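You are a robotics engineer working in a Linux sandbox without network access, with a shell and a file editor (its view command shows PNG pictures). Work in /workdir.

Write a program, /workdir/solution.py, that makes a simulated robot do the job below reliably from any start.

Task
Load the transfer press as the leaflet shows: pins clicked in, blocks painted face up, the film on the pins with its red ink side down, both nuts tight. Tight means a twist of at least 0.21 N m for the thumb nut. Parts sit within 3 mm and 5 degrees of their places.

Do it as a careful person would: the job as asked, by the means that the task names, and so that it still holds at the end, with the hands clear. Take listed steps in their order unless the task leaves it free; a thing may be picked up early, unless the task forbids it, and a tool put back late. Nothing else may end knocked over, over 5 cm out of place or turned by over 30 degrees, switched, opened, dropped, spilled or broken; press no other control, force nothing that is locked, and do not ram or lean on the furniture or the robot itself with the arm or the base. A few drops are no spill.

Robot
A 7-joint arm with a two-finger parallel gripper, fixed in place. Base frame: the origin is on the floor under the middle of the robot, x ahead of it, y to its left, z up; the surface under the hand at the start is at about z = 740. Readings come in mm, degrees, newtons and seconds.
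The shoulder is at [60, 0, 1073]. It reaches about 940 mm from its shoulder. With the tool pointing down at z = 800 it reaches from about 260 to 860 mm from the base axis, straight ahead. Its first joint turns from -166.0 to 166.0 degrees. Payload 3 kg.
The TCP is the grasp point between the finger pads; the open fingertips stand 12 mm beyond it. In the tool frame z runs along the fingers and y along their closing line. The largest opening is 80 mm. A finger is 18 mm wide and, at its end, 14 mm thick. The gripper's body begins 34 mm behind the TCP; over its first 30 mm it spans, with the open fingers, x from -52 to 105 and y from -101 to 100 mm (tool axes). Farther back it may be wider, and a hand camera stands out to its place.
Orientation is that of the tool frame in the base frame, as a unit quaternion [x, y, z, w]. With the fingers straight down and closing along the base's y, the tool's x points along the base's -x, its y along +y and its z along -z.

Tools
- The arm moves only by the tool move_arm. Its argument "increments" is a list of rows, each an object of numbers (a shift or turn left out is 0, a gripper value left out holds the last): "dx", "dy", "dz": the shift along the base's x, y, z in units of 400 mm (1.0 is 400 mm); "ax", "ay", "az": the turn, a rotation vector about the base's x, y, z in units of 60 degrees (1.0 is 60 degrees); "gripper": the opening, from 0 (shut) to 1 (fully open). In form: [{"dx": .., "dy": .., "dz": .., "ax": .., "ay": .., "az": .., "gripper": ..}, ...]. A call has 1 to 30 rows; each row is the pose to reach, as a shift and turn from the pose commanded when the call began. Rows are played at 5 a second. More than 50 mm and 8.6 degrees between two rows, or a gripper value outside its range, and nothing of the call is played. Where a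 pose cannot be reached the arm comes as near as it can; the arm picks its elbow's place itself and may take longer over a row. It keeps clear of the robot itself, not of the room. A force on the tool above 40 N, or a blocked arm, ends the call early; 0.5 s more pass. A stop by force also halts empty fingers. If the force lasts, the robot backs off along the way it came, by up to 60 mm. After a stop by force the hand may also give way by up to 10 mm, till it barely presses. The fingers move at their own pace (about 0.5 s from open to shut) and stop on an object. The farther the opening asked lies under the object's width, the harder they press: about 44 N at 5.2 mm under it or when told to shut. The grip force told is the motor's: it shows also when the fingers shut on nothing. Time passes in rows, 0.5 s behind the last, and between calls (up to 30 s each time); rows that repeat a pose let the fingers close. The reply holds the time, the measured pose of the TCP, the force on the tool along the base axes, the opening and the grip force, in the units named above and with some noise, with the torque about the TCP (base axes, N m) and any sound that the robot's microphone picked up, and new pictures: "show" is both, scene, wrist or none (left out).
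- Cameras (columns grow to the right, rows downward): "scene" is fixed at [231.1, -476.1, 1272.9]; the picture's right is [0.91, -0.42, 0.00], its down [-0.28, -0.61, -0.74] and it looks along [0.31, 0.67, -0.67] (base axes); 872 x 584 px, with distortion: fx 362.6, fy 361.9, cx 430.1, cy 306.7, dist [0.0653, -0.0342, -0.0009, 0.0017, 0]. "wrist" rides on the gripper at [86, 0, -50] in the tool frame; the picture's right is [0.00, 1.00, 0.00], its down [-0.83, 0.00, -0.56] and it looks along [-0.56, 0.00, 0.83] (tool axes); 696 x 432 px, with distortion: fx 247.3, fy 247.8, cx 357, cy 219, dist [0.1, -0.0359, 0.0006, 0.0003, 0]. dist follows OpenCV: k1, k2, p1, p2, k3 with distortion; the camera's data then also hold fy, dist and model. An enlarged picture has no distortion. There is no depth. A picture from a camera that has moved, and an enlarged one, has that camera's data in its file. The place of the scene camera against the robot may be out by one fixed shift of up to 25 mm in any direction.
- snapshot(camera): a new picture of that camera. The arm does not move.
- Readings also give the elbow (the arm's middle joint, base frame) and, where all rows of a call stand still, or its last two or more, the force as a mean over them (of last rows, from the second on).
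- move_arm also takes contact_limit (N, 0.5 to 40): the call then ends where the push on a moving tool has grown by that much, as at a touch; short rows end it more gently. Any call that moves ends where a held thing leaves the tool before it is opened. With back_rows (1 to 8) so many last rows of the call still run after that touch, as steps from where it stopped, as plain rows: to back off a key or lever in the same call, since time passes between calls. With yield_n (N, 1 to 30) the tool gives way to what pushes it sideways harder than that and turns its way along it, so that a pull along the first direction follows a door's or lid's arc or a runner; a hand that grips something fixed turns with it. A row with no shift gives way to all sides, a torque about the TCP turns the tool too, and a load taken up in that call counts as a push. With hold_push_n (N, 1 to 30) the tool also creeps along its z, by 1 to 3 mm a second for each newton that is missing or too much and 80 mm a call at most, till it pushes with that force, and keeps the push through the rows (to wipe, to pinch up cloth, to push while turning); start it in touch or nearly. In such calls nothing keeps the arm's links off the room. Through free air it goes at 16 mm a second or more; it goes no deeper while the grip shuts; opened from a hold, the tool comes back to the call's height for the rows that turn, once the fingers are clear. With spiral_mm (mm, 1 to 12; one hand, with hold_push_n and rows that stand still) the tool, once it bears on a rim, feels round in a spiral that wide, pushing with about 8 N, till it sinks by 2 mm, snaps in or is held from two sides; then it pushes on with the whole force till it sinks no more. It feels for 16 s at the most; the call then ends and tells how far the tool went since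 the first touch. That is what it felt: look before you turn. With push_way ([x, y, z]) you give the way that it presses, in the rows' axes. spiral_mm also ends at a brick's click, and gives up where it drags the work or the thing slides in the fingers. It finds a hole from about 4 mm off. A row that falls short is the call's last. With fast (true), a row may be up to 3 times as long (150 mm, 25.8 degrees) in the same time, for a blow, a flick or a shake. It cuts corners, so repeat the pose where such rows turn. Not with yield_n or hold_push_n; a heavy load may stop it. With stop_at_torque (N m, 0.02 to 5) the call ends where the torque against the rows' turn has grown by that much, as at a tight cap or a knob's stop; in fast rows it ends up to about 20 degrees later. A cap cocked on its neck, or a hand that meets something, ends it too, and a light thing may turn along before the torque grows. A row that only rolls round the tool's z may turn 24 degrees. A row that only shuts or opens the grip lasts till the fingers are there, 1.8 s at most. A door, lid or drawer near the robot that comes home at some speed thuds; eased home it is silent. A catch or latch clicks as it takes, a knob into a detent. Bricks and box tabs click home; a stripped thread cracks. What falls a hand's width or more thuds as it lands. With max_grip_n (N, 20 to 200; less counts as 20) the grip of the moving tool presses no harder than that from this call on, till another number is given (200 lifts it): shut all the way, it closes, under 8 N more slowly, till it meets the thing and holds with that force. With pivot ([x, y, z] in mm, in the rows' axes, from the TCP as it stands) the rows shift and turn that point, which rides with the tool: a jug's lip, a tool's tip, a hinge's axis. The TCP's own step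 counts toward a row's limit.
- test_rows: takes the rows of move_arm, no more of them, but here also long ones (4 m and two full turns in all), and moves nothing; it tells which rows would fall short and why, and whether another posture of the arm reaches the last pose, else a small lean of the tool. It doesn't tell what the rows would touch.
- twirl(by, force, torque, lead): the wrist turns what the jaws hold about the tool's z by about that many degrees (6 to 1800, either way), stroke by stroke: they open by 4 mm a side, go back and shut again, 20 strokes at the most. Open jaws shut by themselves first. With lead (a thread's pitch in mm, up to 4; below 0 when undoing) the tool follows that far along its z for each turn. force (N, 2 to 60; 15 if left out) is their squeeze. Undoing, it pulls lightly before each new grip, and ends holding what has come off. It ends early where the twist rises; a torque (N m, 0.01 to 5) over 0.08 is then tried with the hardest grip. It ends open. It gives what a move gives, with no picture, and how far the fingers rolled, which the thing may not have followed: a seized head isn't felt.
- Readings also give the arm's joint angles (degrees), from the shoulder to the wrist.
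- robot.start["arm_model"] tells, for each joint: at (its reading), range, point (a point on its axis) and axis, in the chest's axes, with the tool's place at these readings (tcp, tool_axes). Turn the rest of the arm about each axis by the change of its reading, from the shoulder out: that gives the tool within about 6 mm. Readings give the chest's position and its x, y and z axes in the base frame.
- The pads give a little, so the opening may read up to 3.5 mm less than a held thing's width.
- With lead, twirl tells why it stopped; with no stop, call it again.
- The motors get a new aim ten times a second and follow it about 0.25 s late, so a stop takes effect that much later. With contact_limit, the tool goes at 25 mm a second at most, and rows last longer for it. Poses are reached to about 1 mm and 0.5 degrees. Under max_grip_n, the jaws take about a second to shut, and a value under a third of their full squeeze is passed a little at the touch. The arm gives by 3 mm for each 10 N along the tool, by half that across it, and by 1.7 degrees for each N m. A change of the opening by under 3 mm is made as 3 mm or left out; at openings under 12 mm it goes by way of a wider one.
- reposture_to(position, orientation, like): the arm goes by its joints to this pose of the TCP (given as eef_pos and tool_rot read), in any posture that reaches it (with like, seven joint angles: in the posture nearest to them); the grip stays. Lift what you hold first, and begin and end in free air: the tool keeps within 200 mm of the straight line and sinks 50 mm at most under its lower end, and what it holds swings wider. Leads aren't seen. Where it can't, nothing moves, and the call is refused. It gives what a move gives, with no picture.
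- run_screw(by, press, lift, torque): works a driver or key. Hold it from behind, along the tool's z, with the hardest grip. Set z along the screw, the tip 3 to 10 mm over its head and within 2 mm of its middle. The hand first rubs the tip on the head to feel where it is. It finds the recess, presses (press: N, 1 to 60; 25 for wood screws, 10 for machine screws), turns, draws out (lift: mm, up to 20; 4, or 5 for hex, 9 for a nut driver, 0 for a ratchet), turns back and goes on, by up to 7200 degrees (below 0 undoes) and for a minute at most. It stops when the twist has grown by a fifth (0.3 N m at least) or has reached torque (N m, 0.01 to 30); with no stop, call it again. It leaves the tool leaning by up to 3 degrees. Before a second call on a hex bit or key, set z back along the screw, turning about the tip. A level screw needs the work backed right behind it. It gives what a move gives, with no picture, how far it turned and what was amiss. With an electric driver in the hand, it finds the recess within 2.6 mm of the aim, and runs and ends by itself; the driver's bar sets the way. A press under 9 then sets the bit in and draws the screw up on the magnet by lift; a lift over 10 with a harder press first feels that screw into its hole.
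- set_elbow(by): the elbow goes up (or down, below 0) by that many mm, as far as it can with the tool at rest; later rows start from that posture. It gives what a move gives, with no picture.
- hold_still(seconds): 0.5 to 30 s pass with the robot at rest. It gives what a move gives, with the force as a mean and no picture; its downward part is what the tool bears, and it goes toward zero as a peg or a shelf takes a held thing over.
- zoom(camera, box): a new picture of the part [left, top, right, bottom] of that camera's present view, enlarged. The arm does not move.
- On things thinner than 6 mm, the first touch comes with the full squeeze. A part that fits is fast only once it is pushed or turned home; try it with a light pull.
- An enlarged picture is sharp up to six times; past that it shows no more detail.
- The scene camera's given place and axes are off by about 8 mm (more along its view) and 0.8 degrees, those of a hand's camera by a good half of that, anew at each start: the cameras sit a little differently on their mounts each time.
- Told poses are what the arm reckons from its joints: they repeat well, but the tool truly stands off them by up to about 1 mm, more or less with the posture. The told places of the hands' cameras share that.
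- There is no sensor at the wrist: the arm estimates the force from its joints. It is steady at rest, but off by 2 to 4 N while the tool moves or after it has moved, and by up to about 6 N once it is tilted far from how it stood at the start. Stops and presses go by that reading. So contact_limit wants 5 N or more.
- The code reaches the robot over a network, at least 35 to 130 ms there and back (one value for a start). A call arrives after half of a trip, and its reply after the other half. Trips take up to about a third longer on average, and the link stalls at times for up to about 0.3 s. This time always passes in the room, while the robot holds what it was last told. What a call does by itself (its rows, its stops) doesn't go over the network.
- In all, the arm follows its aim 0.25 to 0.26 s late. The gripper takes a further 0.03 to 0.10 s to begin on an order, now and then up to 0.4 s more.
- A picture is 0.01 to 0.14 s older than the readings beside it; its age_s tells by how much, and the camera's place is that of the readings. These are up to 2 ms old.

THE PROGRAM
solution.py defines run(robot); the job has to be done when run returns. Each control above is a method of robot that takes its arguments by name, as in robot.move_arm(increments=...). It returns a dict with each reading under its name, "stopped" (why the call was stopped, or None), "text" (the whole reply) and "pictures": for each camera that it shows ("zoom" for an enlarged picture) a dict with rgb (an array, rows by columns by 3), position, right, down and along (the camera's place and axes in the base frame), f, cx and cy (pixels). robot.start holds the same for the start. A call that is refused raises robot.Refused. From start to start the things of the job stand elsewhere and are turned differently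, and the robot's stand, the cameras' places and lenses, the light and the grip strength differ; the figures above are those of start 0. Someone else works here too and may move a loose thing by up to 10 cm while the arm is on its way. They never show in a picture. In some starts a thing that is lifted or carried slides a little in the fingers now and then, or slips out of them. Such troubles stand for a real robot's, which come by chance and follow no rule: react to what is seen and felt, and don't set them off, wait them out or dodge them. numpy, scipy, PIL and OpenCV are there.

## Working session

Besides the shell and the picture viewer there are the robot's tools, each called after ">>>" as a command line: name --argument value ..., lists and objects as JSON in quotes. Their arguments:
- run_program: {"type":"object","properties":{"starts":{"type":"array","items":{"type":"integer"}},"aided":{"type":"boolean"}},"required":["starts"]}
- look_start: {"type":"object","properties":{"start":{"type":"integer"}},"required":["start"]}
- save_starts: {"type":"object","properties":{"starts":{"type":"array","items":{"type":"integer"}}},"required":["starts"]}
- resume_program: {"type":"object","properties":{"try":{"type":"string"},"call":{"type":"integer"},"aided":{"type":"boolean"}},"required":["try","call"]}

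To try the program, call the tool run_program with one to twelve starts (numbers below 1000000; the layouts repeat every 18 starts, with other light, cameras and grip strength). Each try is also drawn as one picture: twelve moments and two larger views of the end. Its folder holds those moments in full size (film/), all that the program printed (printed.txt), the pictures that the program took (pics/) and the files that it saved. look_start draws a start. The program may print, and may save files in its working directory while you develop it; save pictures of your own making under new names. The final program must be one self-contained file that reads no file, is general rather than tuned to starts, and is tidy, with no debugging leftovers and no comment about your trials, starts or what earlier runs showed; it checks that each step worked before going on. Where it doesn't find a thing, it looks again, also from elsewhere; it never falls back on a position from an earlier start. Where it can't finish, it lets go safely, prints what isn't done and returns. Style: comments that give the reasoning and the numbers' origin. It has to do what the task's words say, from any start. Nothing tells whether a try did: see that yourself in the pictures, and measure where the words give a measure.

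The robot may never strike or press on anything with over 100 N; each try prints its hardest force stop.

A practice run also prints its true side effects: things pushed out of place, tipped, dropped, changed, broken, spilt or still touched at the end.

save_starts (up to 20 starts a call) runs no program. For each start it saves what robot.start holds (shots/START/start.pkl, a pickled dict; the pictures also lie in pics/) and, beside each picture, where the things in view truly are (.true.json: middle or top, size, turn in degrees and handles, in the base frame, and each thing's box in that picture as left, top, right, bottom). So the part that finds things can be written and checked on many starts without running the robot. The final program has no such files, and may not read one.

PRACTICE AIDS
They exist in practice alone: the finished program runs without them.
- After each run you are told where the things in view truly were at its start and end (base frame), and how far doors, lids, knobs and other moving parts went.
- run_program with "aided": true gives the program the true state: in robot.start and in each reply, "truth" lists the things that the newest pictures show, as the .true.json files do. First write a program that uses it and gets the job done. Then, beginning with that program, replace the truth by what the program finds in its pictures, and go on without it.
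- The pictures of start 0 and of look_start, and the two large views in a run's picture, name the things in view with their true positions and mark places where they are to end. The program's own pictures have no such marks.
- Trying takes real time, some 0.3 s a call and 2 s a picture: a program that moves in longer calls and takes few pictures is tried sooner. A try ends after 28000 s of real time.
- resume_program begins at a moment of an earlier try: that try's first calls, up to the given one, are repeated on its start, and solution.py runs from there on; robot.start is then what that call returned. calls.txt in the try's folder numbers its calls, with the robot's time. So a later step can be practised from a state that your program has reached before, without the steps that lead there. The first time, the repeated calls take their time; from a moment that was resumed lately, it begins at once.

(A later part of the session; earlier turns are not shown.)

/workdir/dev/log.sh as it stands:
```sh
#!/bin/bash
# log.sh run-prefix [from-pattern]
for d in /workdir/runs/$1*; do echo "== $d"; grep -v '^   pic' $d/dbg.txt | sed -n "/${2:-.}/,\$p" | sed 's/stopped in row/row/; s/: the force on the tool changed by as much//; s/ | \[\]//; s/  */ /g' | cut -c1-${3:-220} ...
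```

>>> run_program --starts '[54,57,58,60,62,63,65,67,68,69,70,71]'

```text
start 54: the program ran to its end; ended at 1589 s after 964 calls; force stops 0; side effects: none; picture: runs/029_start54/film.png
truly, at the start (base frame, mm): white painting block middle [476.0, 147.0, 749.0], turned -49.0 degrees; yellow painting block middle [686.0, 73.0, 749.0], turned 126.0 degrees; blue painting block middle [560.0, 72.0, 749.0], turned -131.0 degrees; pressure collar middle [337.0, 309.0, 761.0], turned 133.0 degrees; pressure collar middle [221.0, 318.0, 745.0], turned -65.0 degrees; mounted film middle [384.0, 467.0, 823.0], turned -42.0 degrees; press platen middle [757.0, 2.0, 761.0], turned 50.0 degrees; register pin middle [251.0, 442.0, 747.0], turned -149.0 degrees; thumb nut middle [312.0, 248.0, 748.0], turned -166.0 degrees; register pin middle [198.0, 409.0, 747.0], turned -131.0 degrees; thumb nut middle [467.0, 207.0, 748.0], turned -62.0 degrees; transfer press middle [569.0, 257.0, 789.0], turned -45.0 degrees; leaflet middle [687.0, 376.0, 873.0], turned -45.0 degrees; fittings board middle [314.0, 356.0, 748.0], turned -44.0 degrees; film holder middle [383.0, 465.0, 756.0], turned -42.0 degrees
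truly, at the end (base frame, mm): pressure collar middle [644.0, 164.0, 823.0], turned -32.0 degrees; pressure collar middle [476.0, 334.0, 823.0], turned 51.0 degrees; mounted film middle [557.0, 245.0, 799.0], turned -44.0 degrees; press platen middle [559.0, 249.0, 821.0], turned -45.0 degrees; register pin middle [634.0, 252.0, 788.0], turned -124.0 degrees; thumb nut middle [644.0, 165.0, 836.0], turned 79.0 degrees; register pin middle [564.0, 323.0, 788.0], turned -148.0 degrees; thumb nut middle [476.0, 333.0, 836.0], turned -120.0 degrees; transfer press middle [568.0, 257.0, 789.0], turned -45.0 degrees; leaflet middle [687.0, 376.0, 873.0], turned -45.0 degrees; brown mailer left inner wall middle [807.0, -75.0, 741.0], turned to -0.0 degrees (shut 90.0, open 0.0); brown mailer left wall top middle [829.0, -97.0, 741.0], turned to -0.0 degrees (shut 90.0, open 0.0); brown mailer left outer wall middle [852.0, -120.0, 741.0], turned to -0.0 degrees (shut 90.0, open 0.0); brown mailer left back ear middle [915.0, -71.0, 741.0], turned to 0.0 degrees (shut 90.0, open 0.0)
truly, parts that move: brown mailer left inner wall turns from 90 (shut) to 0 (open) degrees: -0 at the start, -0 to -0 on the way, -0 at the end; brown mailer left wall top turns from 90 (shut) to 0 (open) degrees: -0 at the start, -0 to -0 on the way, -0 at the end; brown mailer left outer wall turns from 90 (shut) to 0 (open) degrees: -0 at the start, -0 to -0 on the way, -0 at the end; brown mailer left back ear turns from 90 (shut) to 0 (open) degrees: 0 at the start, 0 to 0 on the way, 0 at the end; brown mailer left lid wing turns from 90 (shut) to 0 (open) degrees: 0 at the start, 0 to 0 on the way, 0 at the end; brown mailer left front ear turns from 90 (shut) to 0 (open) degrees: -0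 at the start, -0 to -0 on the way, -0 at the end
Trouble with the white block: the white block is no longer where it was.
The press is loaded and both nuts are tight.

start 57: the program ran to its end; ended at 1672 s after 1004 calls; force stops 0; side effects: none; picture: runs/029_start57/film.png
truly, at the start (base frame, mm): white painting block middle [547.0, 108.0, 749.0], turned -60.0 degrees; yellow painting block middle [630.0, -5.0, 749.0], turned 170.0 degrees; blue painting block middle [465.0, 187.0, 749.0], turned -55.0 degrees; pressure collar middle [381.0, 392.0, 745.0], turned 154.0 degrees; pressure collar middle [254.0, 418.0, 745.0], turned -36.0 degrees; mounted film middle [425.0, 427.0, 823.0], turned -45.0 degrees; press platen middle [874.0, 55.0, 761.0], turned 37.0 degrees; register pin middle [291.0, 274.0, 747.0], turned 111.0 degrees; thumb nut middle [385.0, 199.0, 748.0], turned 148.0 degrees; register pin middle [422.0, 257.0, 747.0], turned -156.0 degrees; thumb nut middle [495.0, 104.0, 752.0], turned -103.0 degrees; transfer press middle [604.0, 222.0, 789.0], turned -45.0 degrees
truly, at the end (base frame, mm): pressure collar middle [679.0, 129.0, 823.0], turned 58.0 degrees; pressure collar middle [511.0, 298.0, 823.0], turned 169.0 degrees; mounted film middle [593.0, 209.0, 799.0], turned -44.0 degrees; press platen middle [595.0, 214.0, 821.0], turned 135.0 degrees; register pin middle [670.0, 217.0, 788.0], turned -118.0 degrees; thumb nut middle [679.0, 129.0, 836.0], turned 40.0 degrees; register pin middle [599.0, 288.0, 788.0], turned -132.0 degrees; thumb nut middle [512.0, 298.0, 836.0], turned 126.0 degrees; transfer press middle [603.0, 221.0, 789.0], turned -45.0 degrees; leaflet middle [722.0, 341.0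, 873.0], turned -45.0 degrees; brown mailer left inner wall middle [842.0, -110.0, 741.0], turned to -0.0 degrees (shut 90.0, open 0.0); brown mailer left wall top middle [865.0, -133.0, 741.0], turned to -0.0 degrees (shut 90.0, open 0.0); brown mailer left outer wall middle [887.0, -156.0, 741.0], turned to -0.0 degrees (shut 90.0, open 0.0); brown mailer left back ear middle [950.0, -107.0, 741.0], turned to 0.0 degrees (shut 90.0, open 0.0)
truly, parts that move: brown mailer left inner wall turns from 90 (shut) to 0 (open) degrees: -0 at the start, -0 to -0 on the way, -0 at the end; brown mailer left wall top turns from 90 (shut) to 0 (open) degrees: -0 at the start, -0 to -0 on the way, -0 at the end; brown mailer left outer wall turns from 90 (shut) to 0 (open) degrees: -0 at the start, -0 to -0 on the way, -0 at the end; brown mailer left back ear turns from 90 (shut) to 0 (open) degrees: 0 at the start, 0 to 0 on the way, 0 at the end; brown mailer left lid wing turns from 90 (shut) to 0 (open) degrees: 0 at the start, 0 to 0 on the way, 0 at the end; brown mailer left front ear turns from 90 (shut) to 0 (open) degrees: -0 at the start, -0 to -0 on the way, -0 at the end
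The press is loaded and both nuts are tight.

start 58: the program ran to its end; ended at 293 s after 123 calls; force stops 0; side effects: none; picture: runs/029_start58/film.png
truly, at the start (base frame, mm): white painting block middle [613.0, 166.0, 749.0], turned -35.0 degrees; yellow painting block middle [678.0, 132.0, 749.0], turned -39.0 degrees; blue painting block middle [566.0, 212.0, 749.0], turned -45.0 degrees; pressure collar middle [492.0, 354.0, 761.0], turned -121.0 degrees; pressure collar middle [528.0, 274.0, 745.0], turned 4.0 degrees; mounted film middle [531.0, 463.0, 823.0], turned -45.0 degrees; press platen middle [921.0, 43.0, 761.0], turned 30.0 degrees; register pin middle [348.0, 427.0, 747.0], turned 163.0 degrees; thumb nut middle [410.0, 478.0, 748.0], turned 65.0 degrees; register pin middle [614.0, 565.0, 747.0], turned 168.0 degrees; thumb nut middle [494.0, 214.0, 748.0], turned -79.0 degrees
truly, at the end (base frame, mm): white painting block middle [613.0, 166.0, 749.0], turned -35.0 degrees; yellow painting block middle [678.0, 132.0, 749.0], turned -39.0 degrees; blue painting block middle [566.0, 212.0, 749.0], turned -45.0 degrees; pressure collar middle [492.0, 354.0, 761.0], turned -121.0 degrees; pressure collar middle [528.0, 274.0, 745.0], turned 4.0 degrees; mounted film middle [531.0, 463.0, 823.0], turned -45.0 degrees; press platen middle [921.0, 43.0, 761.0], turned 30.0 degrees; register pin middle [348.0, 427.0, 747.0], turned 163.0 degrees; thumb nut middle [410.0, 478.0, 748.0], turned 65.0 degrees; register pin middle [614.0, 565.0, 747.0], turned 168.0 degrees; thumb nut middle [494.0, 214.0, 748.0], turned -79.0 degrees; film holder middle [529.0, 461.0, 756.0], turned -45.0 degrees; leaflet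 middle [828.0, 376.0, 873.0], turned -45.0 degrees; fittings board middle [455.0, 356.0, 748.0], turned -45.0 degrees; transfer press middle [710.0, 258.0, 789.0], turned -45.0 degrees
truly, parts that move: brown mailer left inner wall turns from 90 (shut) to 0 (open) degrees: -0 at the start, -0 to -0 on the way, -0 at the end; brown mailer left wall top turns from 90 (shut) to 0 (open) degrees: -0 at the start, -0 to -0 on the way, -0 at the end; brown mailer left outer wall turns from 90 (shut) to 0 (open) degrees: -0 at the start, -0 to -0 on the way, -0 at the end; brown mailer left back ear turns from 90 (shut) to 0 (open) degrees: 0 at the start, 0 to 0 on the way, 0 at the end; brown mailer left front ear turns from 90 (shut) to 0 (open) degrees: -0 at the start, -0 to -0 on the way, -0 at the end
Trouble with the first pin: a move ended early (out of reach).
Trouble with the first pin: a move ended early (out of reach).
Trouble with the first pin: a move ended early (out of reach).
Trouble with the first pin: a move ended early (out of reach).
Trouble with the first pin: a move ended early (out of reach).
Stopped: a move ended early (out of reach). Not done: load the first pin, load the second pin, load the white block, load the yellow block, load the blue block, load the film, load the platen, load the first collar, load the second collar, load the first nut, load the second nut, run down the first nut, run down the second nut, tighten the first nut, tighten the second nut.

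start 60: the program ran to its end; ended at 1430 s after 868 calls; force stops 0; side effects: none; picture: runs/029_start60/film.png
truly, at the start (base frame, mm): white painting block middle [604.0, 156.0, 749.0], turned -45.0 degrees; yellow painting block middle [707.0, 75.0, 749.0], turned 130.0 degrees; blue painting block middle [547.0, 217.0, 749.0], turned -48.0 degrees; pressure collar middle [334.0, 348.0, 745.0], turned 22.0 degrees; pressure collar middle [488.0, 385.0, 761.0], turned 90.0 degrees; mounted film middle [495.0, 498.0, 823.0], turned -45.0 degrees; press platen middle [871.0, 52.0, 761.0], turned 26.0 degrees; register pin middle [568.0, 588.0, 747.0], turned -116.0 degrees; thumb nut middle [387.0, 468.0, 764.0], turned 146.0 degrees; register pin middle [267.0, 415.0, 747.0], turned -32.0 degrees; thumb nut middle [561.0, 163.0, 752.0], turned -7.0 degrees; fittings board middle [421.0, 404.0, 748.0], turned -46.0 degrees; film holder middle [494.0, 496.0, 756.0], turned -45.0 degrees
truly, at the end (base frame, mm): pressure collar middle [750.0, 200.0, 823.0], turned -123.0 degrees; pressure collar middle [582.0, 369.0, 822.0], turned -76.0 degrees; mounted film middle [664.0, 280.0, 799.0], turned -44.0 degrees; press platen middle [666.0, 284.0, 821.0], turned -45.0 degrees; register pin middle [741.0, 288.0, 788.0], turned -83.0 degrees; thumb nut middle [582.0, 369.0, 835.0], turned -106.0 degrees; register pin middle [670.0, 359.0, 788.0], turned -137.0 degrees; thumb nut middle [751.0, 200.0, 836.0], turned -119.0 degrees; transfer press middle [674.0, 292.0, 789.0], turned -45.0 degrees; leaflet middle [793.0, 411.0, 873.0], turned -45.0 degrees; brown mailer left inner wall middle [913.0, -40.0, 741.0], turned to -0.0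 degrees (shut 90.0, open 0.0); brown mailer left wall top middle [935.0, -62.0, 741.0], turned to -0.0 degrees (shut 90.0, open 0.0); brown mailer left outer wall middle [958.0, -85.0, 741.0], turned to -0.0 degrees (shut 90.0, open 0.0); brown mailer left back ear middle [1021.0, -36.0, 741.0], turned to 0.0 degrees (shut 90.0, open 0.0)
truly, parts that move: brown mailer left inner wall turns from 90 (shut) to 0 (open) degrees: -0 at the start, -0 to -0 on the way, -0 at the end; brown mailer left wall top turns from 90 (shut) to 0 (open) degrees: -0 at the start, -0 to -0 on the way, -0 at the end; brown mailer left outer wall turns from 90 (shut) to 0 (open) degrees: -0 at the start, -0 to -0 on the way, -0 at the end; brown mailer left back ear turns from 90 (shut) to 0 (open) degrees: 0 at the start, 0 to 0 on the way, 0 at the end; brown mailer left front ear turns from 90 (shut) to 0 (open) degrees: -0 at the start, -0 to -0 on the way, -0 at the end
Trouble with the platen: the platen is no longer where it was.
The press is loaded and both nuts are tight.

start 62: the program ran to its end; ended at 1553 s after 876 calls; force stops 0; side effects: none; picture: runs/029_start62/film.png
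truly, at the start (base frame, mm): white painting block middle [318.0, 384.0, 749.0], turned -157.0 degrees; yellow painting block middle [482.0, 396.0, 749.0], turned 171.0 degrees; blue painting block middle [222.0, 377.0, 749.0], turned -178.0 degrees; pressure collar middle [-44.0, 443.0, 745.0], turned -71.0 degrees; pressure collar middle [181.0, 403.0, 745.0], turned 87.0 degrees; mounted film middle [48.0, 553.0, 823.0], turned 0.0 degrees; press platen middle [626.0, 637.0, 761.0], turned 78.0 degrees; register pin middle [190.0, 449.0, 747.0], turned -44.0 degrees; thumb nut middle [59.0, 377.0, 764.0], turned -74.0 degrees; register pin middle [51.0, 324.0, 747.0], turned 31.0 degrees; thumb nut middle [270.0, 352.0, 748.0], turned -144.0 degrees; film holder middle [48.0, 550.0, 756.0], turned 0.0 degrees; fittings board middle [70.0, 423.0, 748.0], turned 0.0 degrees; transfer press middle [320.0, 534.0, 789.0], turned 0.0 degrees; leaflet middle [320.0, 702.0, 873.0], turned 0.0 degrees
truly, at the end (base frame, mm): pressure collar middle [200.0, 521.0, 823.0], turned 139.0 degrees; pressure collar middle [439.0, 523.0, 823.0], turned -112.0 degrees; mounted film middle [322.0, 517.0, 799.0], turned 1.0 degrees; press platen middle [320.0, 522.0, 821.0], turned 1.0 degrees; register pin middle [270.0, 577.0, 788.0], turned -105.0 degrees; thumb nut middle [201.0, 521.0, 836.0], turned 136.0 degrees; register pin middle [370.0, 577.0, 788.0], turned -73.0 degrees; thumb nut middle [439.0, 523.0, 836.0], turned 123.0 degrees; transfer press middle [320.0, 533.0, 789.0], turned 0.0 degrees; leaflet middle [320.0, 702.0, 873.0], turned 0.0 degrees; brown mailer left inner wall middle [724.0, 468.0, 741.0], turned to -0.0 degrees (shut 90.0, open 0.0);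 brown mailer left wall top middle [755.0, 468.0, 741.0], turned to -0.0 degrees (shut 90.0, open 0.0); brown mailer left outer wall middle [787.0, 468.0, 741.0], turned to -0.0 degrees (shut 90.0, open 0.0); brown mailer left back ear middle [798.0, 547.0, 741.0], turned to 0.0 degrees (shut 90.0, open 0.0)
truly, parts that move: brown mailer left inner wall turns from 90 (shut) to 0 (open) degrees: -0 at the start, -0 to -0 on the way, -0 at the end; brown mailer left wall top turns from 90 (shut) to 0 (open) degrees: -0 at the start, -0 to -0 on the way, -0 at the end; brown mailer left outer wall turns from 90 (shut) to 0 (open) degrees: -0 at the start, -0 to -0 on the way, -0 at the end; brown mailer left back ear turns from 90 (shut) to 0 (open) degrees: 0 at the start, 0 to 0 on the way, 0 at the end; brown mailer left lid wing turns from 90 (shut) to 0 (open) degrees: 0 at the start, 0 to 0 on the way, 0 at the end; brown mailer left front ear turns from 90 (shut) to 0 (open) degrees: -0 at the start, -0 to -0 on the way, -0 at the end
The press is loaded and both nuts are tight.

start 63: the program ran to its end; ended at 1156 s after 588 calls; force stops 0; side effects: none; picture: runs/029_start63/film.png
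truly, at the start (base frame, mm): white painting block middle [360.0, 366.0, 749.0], turned -52.0 degrees; yellow painting block middle [439.0, 294.0, 749.0], turned 67.0 degrees; blue painting block middle [281.0, 412.0, 749.0], turned -40.0 degrees; pressure collar middle [195.0, 459.0, 752.0], turned -131.0 degrees; pressure collar middle [103.0, 519.0, 745.0], turned -100.0 degrees; mounted film middle [242.0, 673.0, 823.0], turned -42.0 degrees; press platen middle [626.0, 242.0, 761.0], turned 35.0 degrees; register pin middle [76.0, 560.0, 747.0], turned -60.0 degrees; thumb nut middle [272.0, 750.0, 748.0], turned -2.0 degrees; register pin middle [76.0, 641.0, 747.0], turned 87.0 degrees; thumb nut middle [232.0, 413.0, 748.0], turned -175.0 degrees; transfer press middle [427.0, 470.0, 789.0], turned -45.0 degrees; leaflet middle [546.0, 588.0, 873.0], turned -45.0 degrees; fittings board middle [172.0, 568.0, 748.0], turned -45.0 degrees; brown mailer left inner wall middle [666.0, 137.0, 741.0], turned to -0.0 degrees (shut 90.0, open 0.0)
truly, at the end (base frame, mm): pressure collar middle [224.0, 459.0, 752.0], turned -173.0 degrees; pressure collar middle [335.0, 546.0, 823.0], turned 173.0 degrees; mounted film middle [415.0, 459.0, 799.0], turned -46.0 degrees; press platen middle [421.0, 462.0, 821.0], turned 135.0 degrees; register pin middle [423.0, 536.0, 788.0], turned -128.0 degrees; thumb nut middle [272.0, 750.0, 748.0], turned -2.0 degrees; register pin middle [494.0, 465.0, 788.0], turned -158.0 degrees; thumb nut middle [232.0, 413.0, 748.0], turned -175.0 degrees; fittings board middle [187.0, 568.0, 748.0], turned -42.0 degrees; transfer press middle [427.0, 470.0, 789.0], turned -45.0 degrees; film holder middle [240.0, 671.0, 756.0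], turned -42.0 degrees; leaflet middle [546.0, 588.0, 873.0], turned -45.0 degrees
truly, parts that move: brown mailer left inner wall turns from 90 (shut) to 0 (open) degrees: -0 at the start, -0 to -0 on the way, -0 at the end; brown mailer left wall top turns from 90 (shut) to 0 (open) degrees: -0 at the start, -0 to -0 on the way, -0 at the end; brown mailer left outer wall turns from 90 (shut) to 0 (open) degrees: -0 at the start, -0 to -0 on the way, -0 at the end; brown mailer left back ear turns from 90 (shut) to 0 (open) degrees: 0 at the start, 0 to 0 on the way, 0 at the end; brown mailer left lid wing turns from 90 (shut) to 0 (open) degrees: 0 at the start, 0 to 0 on the way, 0 at the end; brown mailer left front ear turns from 90 (shut) to 0 (open) degrees: -0 at the start, -0 to -0 on the way, -0 at the end
Trouble with the second collar: the fingers met something on the way to the second collar.
Trouble with the second collar: the fingers met something on the way to the second collar.
Trouble with the second collar: the fingers met something on the way to the second collar.
Trouble with the second collar: the fingers met something on the way to the second collar.
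Trouble with the second collar: the fingers met something on the way to the second collar.
Stopped: the fingers met something on the way to the second collar. Not done: load the second collar, load the first nut, load the second nut, run down the first nut, run down the second nut, tighten the first nut, tighten the second nut.

start 65: the program ran to its end; ended at 1908 s after 855 calls; force stops 0; side effects: none; picture: runs/029_start65/film.png
truly, at the start (base frame, mm): white painting block middle [532.0, 33.0, 749.0], turned -43.0 degrees; yellow painting block middle [571.0, -57.0, 749.0], turned 108.0 degrees; blue painting block middle [423.0, 136.0, 749.0], turned -46.0 degrees; pressure collar middle [445.0, 183.0, 745.0], turned 32.0 degrees; pressure collar middle [350.0, 144.0, 745.0], turned 51.0 degrees; mounted film middle [384.0, 387.0, 823.0], turned -44.0 degrees; press platen middle [728.0, -75.0, 761.0], turned -133.0 degrees; register pin middle [465.0, 73.0, 747.0], turned 121.0 degrees; thumb nut middle [240.0, 371.0, 748.0], turned 115.0 degrees; register pin middle [397.0, 225.0, 747.0], turned 150.0 degrees; thumb nut middle [546.0, -20.0, 748.0], turned -156.0 degrees; transfer press middle [569.0, 187.0, 789.0], turned -45.0 degrees; leaflet middle [687.0, 305.0, 873.0], turned -45.0 degrees; fittings board middle [300.0, 295.0, 748.0], turned -43.0 degrees; film holder middle [383.0, 385.0, 756.0], turned -44.0 degrees
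truly, at the end (base frame, mm): pressure collar middle [445.0, 183.0, 745.0], turned 32.0 degrees; pressure collar middle [477.0, 264.0, 823.0], turned 106.0 degrees; mounted film middle [559.0, 174.0, 799.0], turned -44.0 degrees; press platen middle [560.0, 180.0, 821.0], turned 135.0 degrees; thumb nut middle [240.0, 371.0, 748.0], turned 115.0 degrees; thumb nut middle [546.0, -20.0, 748.0], turned -156.0 degrees; transfer press middle [569.0, 187.0, 789.0], turned -45.0 degrees; fittings board middle [300.0, 295.0, 748.0], turned -43.0 degrees; film holder middle [383.0, 385.0, 756.0], turned -44.0 degrees; leaflet middle [687.0, 305.0, 873.0], turned -45.0 degrees
truly, parts that move: brown mailer left inner wall turns from 90 (shut) to 0 (open) degrees: -0 at the start, -0 to -0 on the way, -0 at the end; brown mailer left wall top turns from 90 (shut) to 0 (open) degrees: -0 at the start, -0 to -0 on the way, -0 at the end; brown mailer left outer wall turns from 90 (shut) to 0 (open) degrees: -0 at the start, -0 to -0 on the way, -0 at the end; brown mailer left back ear turns from 90 (shut) to 0 (open) degrees: 0 at the start, 0 to 0 on the way, 0 at the end; brown mailer left lid wing turns from 90 (shut) to 0 (open) degrees: 0 at the start, 0 to 0 on the way, 0 at the end; brown mailer left front ear turns from 90 (shut) to 0 (open) degrees: -0 at the start, -0 to -0 on the way, -0 at the end
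Trouble with the second collar: the second collar is nowhere in sight.
Trouble with the second collar: a pose is out of reach.
Trouble with the second collar: a pose is out of reach.
Trouble with the second collar: a pose is out of reach.
Trouble with the second collar: a pose is out of reach.
Stopped: a pose is out of reach. Not done: load the second collar, load the first nut, load the second nut, run down the first nut, run down the second nut, tighten the first nut, tighten the second nut.

start 67: the program ran to its end; ended at 2809 s after 1299 calls; force stops 2, the hardest at 50 N; side effects: none; picture: runs/029_start67/film.png
truly, at the start (base frame, mm): white painting block middle [325.0, 504.0, 749.0], turned -28.0 degrees; yellow painting block middle [431.0, 508.0, 749.0], turned -125.0 degrees; blue painting block middle [250.0, 500.0, 749.0], turned 0.0 degrees; pressure collar middle [186.0, 518.0, 745.0], turned -99.0 degrees; pressure collar middle [87.0, 437.0, 745.0], turned 91.0 degrees; mounted film middle [61.0, 653.0, 823.0], turned 2.0 degrees; press platen middle [643.0, 632.0, 761.0], turned 82.0 degrees; register pin middle [53.0, 449.0, 747.0], turned 0.0 degrees; thumb nut middle [26.0, 741.0, 748.0], turned -111.0 degrees; register pin middle [-42.0, 493.0, 747.0], turned 79.0 degrees; thumb nut middle [198.0, 469.0, 748.0], turned 72.0 degrees
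truly, at the end (base frame, mm): white painting block middle [325.0, 504.0, 749.0], turned -28.0 degrees; yellow painting block middle [431.0, 508.0, 749.0], turned -125.0 degrees; blue painting block middle [250.0, 500.0, 749.0], turned 0.0 degrees; pressure collar middle [186.0, 518.0, 745.0], turned -99.0 degrees; pressure collar middle [79.0, 430.0, 745.0], turned 109.0 degrees; mounted film middle [61.0, 645.0, 823.0], turned 3.0 degrees; press platen middle [643.0, 632.0, 761.0], turned 82.0 degrees; register pin middle [270.0, 678.0, 788.0], turned -83.0 degrees; thumb nut middle [26.0, 741.0, 748.0], turned -111.0 degrees; register pin middle [405.0, 700.0, 749.0], turned -79.0 degrees; thumb nut middle [198.0, 469.0, 748.0], turned 72.0 degrees; fittings board middle [70.0, 523.0, 748.0], turned 0.0 degrees; transfer press middle [320.0, 634.0, 789.0], turned 0.0 degrees; film holder middle [61.0, 649.0, 756.0], turned 3.0 degrees; leaflet middle [320.0, 802.0, 873.0], turned 0.0 degrees
truly, parts that move: brown mailer left inner wall turns from 90 (shut) to 0 (open) degrees: -0 at the start, -0 to -0 on the way, -0 at the end; brown mailer left wall top turns from 90 (shut) to 0 (open) degrees: -0 at the start, -0 to -0 on the way, -0 at the end; brown mailer left outer wall turns from 90 (shut) to 0 (open) degrees: -0 at the start, -0 to -0 on the way, -0 at the end; brown mailer left back ear turns from 90 (shut) to 0 (open) degrees: 0 at the start, 0 to 0 on the way, 0 at the end; brown mailer left lid wing turns from 90 (shut) to 0 (open) degrees: 0 at the start, 0 to 0 on the way, 0 at the end; brown mailer left front ear turns from 90 (shut) to 0 (open) degrees: -0 at the start, -0 to -0 on the way, -0 at the end
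Trouble with the second pin: a move ended early (stopped in row 20: the held thing left the tool; the commanded pose is now the measured one).
Trouble with the second pin: the second pin is nowhere in sight.
Trouble with the second pin: the second pin is nowhere in sight.
Trouble with the second pin: the second pin is nowhere in sight.
Trouble with the second pin: the second pin is nowhere in sight.
Stopped: the second pin is nowhere in sight. Not done: load the second pin, load the white block, load the yellow block, load the blue block, load the film, load the platen, load the first collar, load the second collar, load the first nut, load the second nut, run down the first nut, run down the second nut, tighten the first nut, tighten the second nut.

start 68: the program ran to its end; ended at 1501 s after 974 calls; force stops 0; side effects: none; picture: runs/029_start68/film.png
truly, at the start (base frame, mm): white painting block middle [338.0, 600.0, 749.0], turned 6.0 degrees; yellow painting block middle [480.0, 604.0, 749.0], turned -161.0 degrees; blue painting block middle [217.0, 559.0, 749.0], turned -170.0 degrees; pressure collar middle [200.0, 640.0, 745.0], turned 145.0 degrees; pressure collar middle [130.0, 557.0, 745.0], turned -30.0 degrees; mounted film middle [48.0, 753.0, 823.0], turned 0.0 degrees; press platen middle [616.0, 682.0, 761.0], turned 77.0 degrees; register pin middle [-68.0, 666.0, 747.0], turned 101.0 degrees; thumb nut middle [299.0, 583.0, 748.0], turned -72.0 degrees; register pin middle [85.0, 535.0, 747.0], turned 135.0 degrees; thumb nut middle [39.0, 664.0, 764.0], turned -118.0 degrees; fittings board middle [67.0, 634.0, 748.0], turned -3.0 degrees; film holder middle [48.0, 750.0, 756.0], turned 0.0 degrees
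truly, at the end (base frame, mm): pressure collar middle [201.0, 722.0, 822.0], turned -85.0 degrees; pressure collar middle [439.0, 722.0, 823.0], turned 66.0 degrees; mounted film middle [322.0, 717.0, 799.0], turned 1.0 degrees; press platen middle [320.0, 722.0, 821.0], turned 0.0 degrees; register pin middle [270.0, 777.0, 788.0], turned -107.0 degrees; thumb nut middle [201.0, 722.0, 835.0], turned 88.0 degrees; register pin middle [370.0, 777.0, 788.0], turned -77.0 degrees; thumb nut middle [439.0, 722.0, 835.0], turned -132.0 degrees; transfer press middle [320.0, 733.0, 789.0], turned 0.0 degrees; leaflet middle [320.0, 902.0, 873.0], turned 0.0 degrees; brown mailer left inner wall middle [724.0, 667.0, 741.0], turned to -0.0 degrees (shut 90.0, open 0.0); brown mailer left wall top middle [755.0, 667.0, 741.0], turned to -0.0 degrees (shut 90.0, open 0.0); brown mailer left outer wall middle [788.0, 667.0, 741.0], turned to -0.0 degrees (shut 90.0, open 0.0); brown mailer left back ear middle [798.0, 746.0, 741.0], turned to 0.0 degrees (shut 90.0, open 0.0)
truly, parts that move: brown mailer left inner wall turns from 90 (shut) to 0 (open) degrees: -0 at the start, -0 to -0 on the way, -0 at the end; brown mailer left wall top turns from 90 (shut) to 0 (open) degrees: -0 at the start, -0 to -0 on the way, -0 at the end; brown mailer left outer wall turns from 90 (shut) to 0 (open) degrees: -0 at the start, -0 to -0 on the way, -0 at the end; brown mailer left front ear turns from 90 (shut) to 0 (open) degrees: -0 at the start, -0 to -0 on the way, -0 at the end; brown mailer left back ear turns from 90 (shut) to 0 (open) degrees: 0 at the start, 0 to 0 on the way, 0 at the end
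Trouble with the white block: the white block is no longer where it was.
The press is loaded and both nuts are tight.

start 69: the program ran to its end; ended at 2225 s after 1270 calls; force stops 0; side effects: none; picture: runs/029_start69/film.png
truly, at the start (base frame, mm): white painting block middle [589.0, 94.0, 749.0], turned 107.0 degrees; yellow painting block middle [712.0, 203.0, 749.0], turned -39.0 degrees; blue painting block middle [416.0, 259.0, 749.0], turned 127.0 degrees; pressure collar middle [513.0, 213.0, 745.0], turned 27.0 degrees; pressure collar middle [252.0, 420.0, 761.0], turned 97.0 degrees; mounted film middle [389.0, 534.0, 823.0], turned -45.0 degrees; press platen middle [809.0, 135.0, 761.0], turned 35.0 degrees; register pin middle [470.0, 313.0, 747.0], turned -45.0 degrees; thumb nut middle [211.0, 458.0, 764.0], turned -123.0 degrees; register pin middle [350.0, 301.0, 747.0], turned -108.0 degrees; thumb nut middle [466.0, 159.0, 748.0], turned 111.0 degrees; fittings board middle [285.0, 437.0, 748.0], turned -40.0 degrees; film holder middle [387.0, 532.0, 756.0], turned -45.0 degrees; transfer press middle [568.0, 328.0, 789.0], turned -45.0 degrees
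truly, at the end (base frame, mm): pressure collar middle [644.0, 237.0, 823.0], turned -68.0 degrees; pressure collar middle [475.0, 405.0, 823.0], turned -59.0 degrees; mounted film middle [557.0, 316.0, 799.0], turned -44.0 degrees; press platen middle [559.0, 321.0, 821.0], turned -45.0 degrees; register pin middle [634.0, 324.0, 788.0], turned 97.0 degrees; thumb nut middle [475.0, 405.0, 836.0], turned 75.0 degrees; register pin middle [563.0, 395.0, 788.0], turned 172.0 degrees; thumb nut middle [643.0, 236.0, 836.0], turned -21.0 degrees; transfer press middle [567.0, 328.0, 789.0], turned -45.0 degrees; leaflet middle [687.0, 447.0, 873.0], turned -45.0 degrees; brown mailer left inner wall middle [807.0, -4.0, 741.0], turned to -0.0 degrees (shut 90.0, open 0.0); brown mailer left wall top middle [829.0, -26.0, 741.0], turned to -0.0 degrees (shut 90.0, open 0.0); brown mailer left outer wall middle [852.0, -49.0, 741.0], turned to -0.0 degrees (shut 90.0, open 0.0); brown mailer left back ear middle [915.0, -1.0, 741.0], turned to 0.0 degrees (shut 90.0, open 0.0)
truly, parts that move: brown mailer left inner wall turns from 90 (shut) to 0 (open) degrees: -0 at the start, -0 to -0 on the way, -0 at the end; brown mailer left wall top turns from 90 (shut) to 0 (open) degrees: -0 at the start, -0 to -0 on the way, -0 at the end; brown mailer left outer wall turns from 90 (shut) to 0 (open) degrees: -0 at the start, -0 to -0 on the way, -0 at the end; brown mailer left back ear turns from 90 (shut) to 0 (open) degrees: 0 at the start, 0 to 0 on the way, 0 at the end; brown mailer left lid wing turns from 90 (shut) to 0 (open) degrees: 0 at the start, 0 to 0 on the way, 0 at the end; brown mailer left front ear turns from 90 (shut) to 0 (open) degrees: -0 at the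 start, -0 to -0 on the way, -0 at the end
Trouble with the first pin: the first pin is no longer where it was.
Trouble with the first pin: a move ended early (stopped in row 4: the held thing left the tool; the commanded pose is now the measured one).
Trouble with the second pin: a move ended early (stopped in row 21: the held thing left the tool; the commanded pose is now the measured one).
Trouble with the yellow block: a move ended early (stopped in row 4: the held thing left the tool; the commanded pose is now the measured one).
The press is loaded and both nuts are tight.

start 70: the program ran to its end; ended at 745 s after 427 calls; force stops 0; side effects: none; picture: runs/029_start70/film.png
truly, at the start (base frame, mm): white painting block middle [370.0, 350.0, 749.0], turned -59.0 degrees; yellow painting block middle [436.0, 256.0, 749.0], turned 165.0 degrees; blue painting block middle [287.0, 383.0, 749.0], turned -21.0 degrees; pressure collar middle [137.0, 586.0, 761.0], turned -167.0 degrees; pressure collar middle [107.0, 508.0, 745.0], turned 90.0 degrees; mounted film middle [252.0, 662.0, 823.0], turned -43.0 degrees; press platen middle [665.0, 266.0, 761.0], turned 29.0 degrees; register pin middle [61.0, 551.0, 747.0], turned 158.0 degrees; thumb nut middle [108.0, 677.0, 748.0], turned -44.0 degrees; register pin middle [240.0, 450.0, 747.0], turned 28.0 degrees; thumb nut middle [218.0, 484.0, 752.0], turned -126.0 degrees
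truly, at the end (base frame, mm): white painting block middle [373.0, 508.0, 789.0], turned 135.0 degrees; yellow painting block middle [419.0, 462.0, 789.0], turned 135.0 degrees; blue painting block middle [466.0, 416.0, 789.0], turned -45.0 degrees; pressure collar middle [137.0, 586.0, 761.0], turned -167.0 degrees; pressure collar middle [107.0, 508.0, 745.0], turned 90.0 degrees; mounted film middle [415.0, 460.0, 799.0], turned -46.0 degrees; press platen middle [665.0, 266.0, 761.0], turned 29.0 degrees; register pin middle [494.0, 466.0, 789.0], turned -135.0 degrees; thumb nut middle [108.0, 677.0, 748.0], turned -44.0 degrees; register pin middle [423.0, 536.0, 789.0], turned -123.0 degrees; thumb nut middle [218.0, 484.0, 752.0], turned -126.0 degrees; film holder middle [250.0, 660.0, 756.0], turned -43.0 degrees; fittings board middle [172.0, 568.0, 748.0], turned -45.0 degrees; transfer press middle [427.0, 470.0, 789.0], turned -45.0 degrees; leaflet middle [546.0, 588.0, 873.0], turned -45.0 degrees
truly, parts that move: brown mailer left inner wall turns from 90 (shut) to 0 (open) degrees: -0 at the start, -0 to -0 on the way, -0 at the end; brown mailer left wall top turns from 90 (shut) to 0 (open) degrees: -0 at the start, -0 to -0 on the way, -0 at the end; brown mailer left outer wall turns from 90 (shut) to 0 (open) degrees: -0 at the start, -0 to -0 on the way, -0 at the end; brown mailer left back ear turns from 90 (shut) to 0 (open) degrees: 0 at the start, 0 to 0 on the way, 0 at the end; brown mailer left lid wing turns from 90 (shut) to 0 (open) degrees: 0 at the start, 0 to 0 on the way, 0 at the end; brown mailer left front ear turns from 90 (shut) to 0 (open) degrees: -0 at the start, -0 to -0 on the way, -0 at the end
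Trouble with the film: the film does not sit in its place.
Trouble with the film: there is no way to take hold of the film.
Trouble with the film: there is no way to take hold of the film.
Trouble with the film: there is no way to take hold of the film.
Trouble with the film: there is no way to take hold of the film.
Stopped: there is no way to take hold of the film. Not done: load the film, load the platen, load the first collar, load the second collar, load the first nut, load the second nut, run down the first nut, run down the second nut, tighten the first nut, tighten the second nut.

start 71: the program ran to its end; ended at 1570 s after 793 calls; force stops 0; side effects: none; picture: runs/029_start71/film.png
truly, at the start (base frame, mm): white painting block middle [566.0, 3.0, 749.0], turned 153.0 degrees; yellow painting block middle [472.0, 82.0, 749.0], turned 70.0 degrees; blue painting block middle [371.0, 158.0, 749.0], turned -66.0 degrees; pressure collar middle [429.0, 158.0, 745.0], turned 88.0 degrees; pressure collar middle [330.0, 216.0, 745.0], turned -110.0 degrees; mounted film middle [357.0, 427.0, 823.0], turned -45.0 degrees; press platen middle [792.0, 76.0, 761.0], turned 52.0 degrees; register pin middle [407.0, 495.0, 747.0], turned 157.0 degrees; thumb nut middle [312.0, 291.0, 764.0], turned -97.0 degrees; register pin middle [354.0, 261.0, 747.0], turned 6.0 degrees; thumb nut middle [238.0, 419.0, 755.0], turned -138.0 degrees; transfer press middle [533.0, 222.0, 789.0], turned -45.0 degrees; leaflet middle [652.0, 341.0, 873.0], turned -45.0 degrees
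truly, at the end (base frame, mm): white painting block middle [536.0, 88.0, 760.0], turned -125.0 degrees; yellow painting block middle [471.0, 82.0, 749.0], turned 69.0 degrees; blue painting block middle [371.0, 158.0, 749.0], turned -66.0 degrees; pressure collar middle [429.0, 158.0, 745.0], turned 88.0 degrees; pressure collar middle [330.0, 216.0, 745.0], turned -110.0 degrees; mounted film middle [357.0, 427.0, 823.0], turned -45.0 degrees; press platen middle [792.0, 76.0, 761.0], turned 52.0 degrees; register pin middle [599.0, 217.0, 789.0], turned -176.0 degrees; thumb nut middle [312.0, 291.0, 764.0], turned -97.0 degrees; register pin middle [528.0, 288.0, 788.0], turned -138.0 degrees; thumb nut middle [238.0, 419.0, 755.0], turned -138.0 degrees; leaflet middle [652.0, 341.0, 873.0], turned -45.0 degrees; transfer press middle [532.0, 221.0, 789.0], turned -46.0 degrees; film holder middle [355.0, 425.0, 756.0], turned -45.0 degrees; fittings board middle [274.0, 326.0, 748.0], turned -48.0 degrees
truly, parts that move: brown mailer left inner wall turns from 90 (shut) to 0 (open) degrees: -0 at the start, -0 to -0 on the way, -0 at the end; brown mailer left wall top turns from 90 (shut) to 0 (open) degrees: -0 at the start, -0 to -0 on the way, -0 at the end; brown mailer left outer wall turns from 90 (shut) to 0 (open) degrees: -0 at the start, -0 to -0 on the way, -0 at the end; brown mailer left back ear turns from 90 (shut) to 0 (open) degrees: 0 at the start, 0 to 0 on the way, 0 at the end; brown mailer left lid wing turns from 90 (shut) to 0 (open) degrees: 0 at the start, 0 to 0 on the way, 0 at the end; brown mailer left front ear turns from 90 (shut) to 0 (open) degrees: -0 at the start, -0 to -0 on the way, -0 at the end
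Trouble with the second pin: a move ended early (stopped in row 7: the held thing left the tool; the commanded pose is now the measured one).
Trouble with the second pin: a move ended early (stopped in row 18: the held thing left the tool; the commanded pose is now the measured one).
Trouble with the white block: a move ended early (stopped in row 11: the held thing left the tool; the commanded pose is now the measured one).
Trouble with the white block: the white block is nowhere in sight.
Trouble with the white block: the white block is nowhere in sight.
Trouble with the white block: the white block is nowhere in sight.
Trouble with the white block: the white block is nowhere in sight.
Stopped: the white block is nowhere in sight. Not done: load the white block, load the yellow block, load the blue block, load the film, load the platen, load the first collar, load the second collar, load the first nut, load the second nut, run down the first nut, run down the second nut, tighten the first nut, tighten the second nut.
```

```bash
cd /workdir
dev/log.sh 029_start58 'CHECKPOINT survey' 200 | head -14; tail -22 runs/029_start58/calls.txt | tr '\n' ';'; echo; dev/log.sh 029_start63 'DONE load first collar' 200 | head -24; dev/log.sh 029_start70 'pick film' 200 | head -14
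```

```text
== /workdir/runs/029_start58
CHECKPOINT survey call 71
inspect 1 0.56 ('PIN', array([-285.85, 151.96, 7. , 33.01, 0.84, 0.54, 0. ]))
inspect 2 0.77 ('PIN', array([-285.05, 150.43, 7.13, 32.88, 0.84, 0.54, 0. ]))
pick first pin [-285.05 150.43 7.13 32.88 0.84 0.54 0. ] tool [-285.05 150.43 14.43 -147.12 0. 0. -1. ] cost 0.0 open 25.0 
REPOSTURE [-294.33 123.89 97.6 70.01 -0.03 -0.08 -1. ] [ 27.4 66.4 35.1 55.5 -31.9 71.3 -147.8] [-285.05 150.43 44.43 -147.12 0. 0. -1. ] [45.58 70.7 0.01 47.41 -0.01 61.87 57.62]
TROUBLE first pin a move ended early (out of reach)
inspect 1 0.57 ('PIN', array([-285.69, 151.71, 7. , 33.13, 0.84, 0.55, 0. ]))
inspect 2 0.77 ('PIN', array([-285.09, 150.15, 6.9 , 32.88, 0.84, 0.54, 0. ]))
pick first pin [-285.09 150.15 6.9 32.88 0.84 0.54 0. ] tool [-285.09 150.15 14.2 -147.12 0. 0. -1. ] cost 0.0 open 25.0 
REPOSTURE [-295.11 124.53 97.9 70.22 -0.03 -0.08 -1. ] [ 29.5 65.2 31.1 55.6 -28.3 70.4 -149.1] [-285.09 150.15 44.2 -147.12 0. 0. -1. ] [45.58 70.61 0.01 47.62 -0.01 61.76 57.63]
TROUBLE first pin a move ended early (out of reach)
inspect 1 0.58 ('PIN', array([-285.64, 151.89, 7. , 32.33, 0.84, 0.53, 0. ]))
inspect 2 0.75 ('PIN', array([-285.06, 150.16, 6.88, 32.86, 0.84, 0.54, 0. ]))
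102 243.7 s move_arm;103 246.7 s move_arm;104 249.3 s move_arm;105 250.4 s hold_still;106 250.5 s zoom;107 254.0 s move_arm;108 255.2 s hold_still;109 255.3 s zoom;110 265.8 s move_arm;111 267.0 s move_arm;112 268.1 s move_arm;113 271.2 s move_arm;114 273.7 s move_arm;115 274.8 s hold_still;116 274.9 s zoom;117 278.3 s move_arm;118 279.4 s hold_still;119 279.5 s zoom;120 289.8 s move_arm;121 290.9 s move_arm;122 292.0 s move_arm;123 292.8 s move_arm;
== /workdir/runs/029_start63
DONE load first collar real 990
CHECKPOINT load_firstcollar call 494
inspect 1 0.31 ('COLLAR', array([-145.08, -161.59, 12. , 139.99, -0.77, 0.64, 0. ]))
inspect 2 0.32 ('COLLAR', array([-159.48, -165.76, 12. , 92.84, -0.05, 1. , 0. ]))
lump [-140.27 -148.41 8. ] 0.81 COLLAR
lump [-156.39 -67.97 8. ] 0.57 COLLAR
lump [-76.89 -75.68 8. ] 0.49 COLLAR
lump [-147.39 -47.19 8. ] 0.35 COLLAR
lump [-282.01 -142.26 23.9 ] 0.31 COLLAR
lump [-281.79 -80.22 23.9 ] 0.26 COLLAR
lump [-109.69 -179.22 23.9 ] 0 None
lump [-108.37 -178.18 8. ] 0 None
inspect 1 0.76 ('COLLAR', array([-136.22, -151.09, 11.98, 141.6 , -0.78, 0.62, 0. ]))
inspect 2 0.74 ('COLLAR', array([-136.2 , -151.06, 11.98, 141.44, -0.78, 0.62, 0. ]))
pick second collar [-136.2 -151.06 11.98 141.44 -0.78 0.62 0. ] tool [-136.2 -151.06 16.35 60.44 0.14 0.25 -0.96] cost 23.17 open 24.63 rough
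confirm second collar 0.79 0.25 [ 0.05 -0.13 0.02]
 lower t962 tcp [-136.1 -151.76 30.3 ] F [ 1.2 -2.3 0.9] w 24.6 g 0.1 stop row 5 a
TROUBLE second collar the fingers met something on the way to the second collar
inspect 1 0.79 ('COLLAR', array([-136.15, -151.29, 11.97, 141.59, -0.78, 0.62, 0. ]))
pick second collar [-136.15 -151.29 11.97 141.59 -0.78 0.62 0. ] tool [-136.15 -151.29 16.34 60.59 0.14 0.25 -0.96] cost 23.17 open 24.63 rough
confirm second collar 0.76 0.06 [ 0.22 0.09 -0.03]
 lower t1006 tcp [-135.82 -151.33 30.4 ] F [ 0.2 -2.9 1.1] w 24.6 g 0.0 stop row 6 a
TROUBLE second collar the fingers met something on the way to the second collar
== /workdir/runs/029_start70
pick film [-258.75 12.33 83.18 2.03 -0.04 1. -0.04] tool [-298.87 13.63 146.09 3.46 0.5 -0.02 -0.86] cost 0.0 open 22 
confirm film 0.98 0.19 [-0.13 -0.13 0.01]
 lower t653 tcp [-298.61 13.35 146. ] F [-0.1 -0.3 -0.2] w 21.8 g 0.1 stop 
 grip t654 tcp [-298.54 13.57 145.9 ] F [ 0.3 0.2 -0.1] w 1.6 g 22.8 stop 
 lift t656 tcp [-298.75 14.2 175.9 ] F [ 0.2 -0.8 -2.1] w 1.6 g 22.5 stop 
film plan [ 0. -13.06 84.54 -0. 0. 0.31 0.95] [-40. -72.98 104.01 -28.77 0.5 0.82 -0.27]
 lower t668 tcp [-39.74 -72.83 105.2 ] F [-0.2 -2.5 -0.8] w 1.6 g 22.8 stop 
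left 0.96
review 0.91 [-0.63 -0.21 0.1 0.01]
verify film 0.98 [-2.72 0.31 0.46] -1.06
TROUBLE film the film does not sit in its place
film 0.27 [-227.09 10.77 82.95 2.62 -0.05 1. 0.03]
film 0.12 [-242.18 8.58 82.98 2.07 -0.04 1. -0.02]
```

```bash
cd /workdir && dev/log.sh 029_start63 'CHECKPOINT survey' 170 | grep -E 'pick|put|TROUBLE|CHECK |row' | head -24; grep -A1 'confirm second collar' runs/029_start63/dbg.txt | head -3;  grep -B1 -A1 -E 'inspect . 0.7[46]' runs/029_start63/dbg.txt | grep pic | tail -3
```

```text
pick first pin [-313.25 -183.47 6.97 164.86 -0.97 0.26 0. ] tool [-319.18 -178.1 14.27 47.86 0. 0. -1. ] cost 30.5 open 65.14 rough
put down first pin [ 195. -170. 7. 120. -0.5 0.87 0. ] tool [ 195. -170. 14.3 3. 0. -0. -1. ] 32.42
 lower t256 tcp [ 195.59 -169.48 14.8 ] F [ 0. -0.4 0.9] w 6.4 g 43.9 stop row 15 
pick first pin [ 174.83 -170.41 6.96 -176.95 -1. -0.05 0. ] tool [ 174.83 -170.41 15.63 3.05 0.17 0.01 -0.98] cost 3.33 open 25.0 
put down first pin [-123. -47. 47. -110. -0.34 -0.94 0. ] tool [-123. -47. 55.67 70. 0.06 0.16 -0.98] 34.01
 lower t380 tcp [-122.52 -45.91 54.9 ] F [ 0.6 -2. -0.1] w 12.8 g 44.0 stop row 15 
pick first pin [-123.03 -45.96 47.02 -109.93 -0.34 -0.94 0. ] tool [-126.78 -56.3 54.95 70.07 0.31 0.86 -0.41] cost 22.0 open 25.0 
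 lower t447 tcp [-51.1 36.69 67.4 ] F [-0.3 -2.1 0.5] w 12.8 g 43.6 stop row 13 
pick second pin [-369.56 -126.4 6.99 -48.07 0.67 -0.74 0. ] tool [-369.56 -126.4 15.66 -48.07 -0.12 0.13 -0.98] cost 3.33 open 25.0 
put down second pin [-123. -47. 47. -110. -0.34 -0.94 0. ] tool [-123. -47. 55.67 -110. 0.06 0.16 -0.98] 33.72
 lower t524 tcp [-122.8 -47.61 55.6 ] F [-0.5 -1. -0.1] w 12.5 g 44.3 stop row 15 
pick second pin [-120.01 -48.53 46.98 -110.56 -0.35 -0.94 0. ] tool [-123.87 -58.83 54.9 69.44 0.32 0.86 -0.41] cost 22.0 open 25.0 
 lower t578 tcp [51.07 35.27 67.5 ] F [-0.8 -1.6 1.5] w 12.8 g 44.0 stop row 12 
pick white block [ 25.47 -120.27 8.98 173.3 0. 0. 1. ] tool [ 30.44 -120.86 23.78 173.3 0. 0. -1. ] cost 11.0 open 80 
 lower t627 tcp [-70.8 -10.67 67.6 ] F [-1.5 -1.2 0.5] w 69.1 g 43.4 stop row 13 
 lower t646 tcp [-71.79 -11.52 64. ] F [ 3.2 -2.5 0.6] w 69.1 g 43.2 stop row 3 a
pick yellow block [ 132.07 -116.69 8.93 111.65 0. 0. 1. ] tool [ 132.07 -116.69 20.73 -68.35 0. 0. -1. ] cost 0.0 open 80 
 lower t692 tcp [ 1.18 -11.15 60.5 ] F [-0.2 -0.8 -0.8] w 69.1 g 44.1 stop row 15 
pick blue block [ -62.67 -143.98 8.92 -174.77 0. 0. 1. ] tool [ -63.58 -134.02 23.27 -84.77 0.04 -0.41 -0.91] cost 18.0 open 55.8 
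 lower t732 tcp [66.11 -0.88 63.6 ] F [ 1.1 -1.7 1.7] w 44.2 g 43.8 stop row 16 
pick film [-274.96 13.29 83.36 2.68 -0.05 1. -0.04] tool [-315.17 14.12 146.22 4.1 0.5 -0.01 -0.86] cost 0.0 open 22 
pick platen [301.88 -20.96 21. 80.39 0. 0. 1. ] tool [301.88 -20.96 33.8 -99.61 0. 0. -1. ] cost 0.0 open 31.0 
 lower t830 tcp [ 0.12 -11.36 129.7 ] F [ 0.3 -2.7 -3. ] w 19.8 g 43.9 stop row 10 
 spiral t836 tcp [ -1.29 -10.79 94. ] F [-1. -2.1 -3.1] w 19.8 g 44.3 stop row 6: it sank and bears again, or is held from t | ['the tool went since the first touch: [-0.
confirm second collar 0.79 0.25 [ 0.05 -0.13  0.02]
   pic 65
--
   pic 5
   pic 63
   pic 64
```

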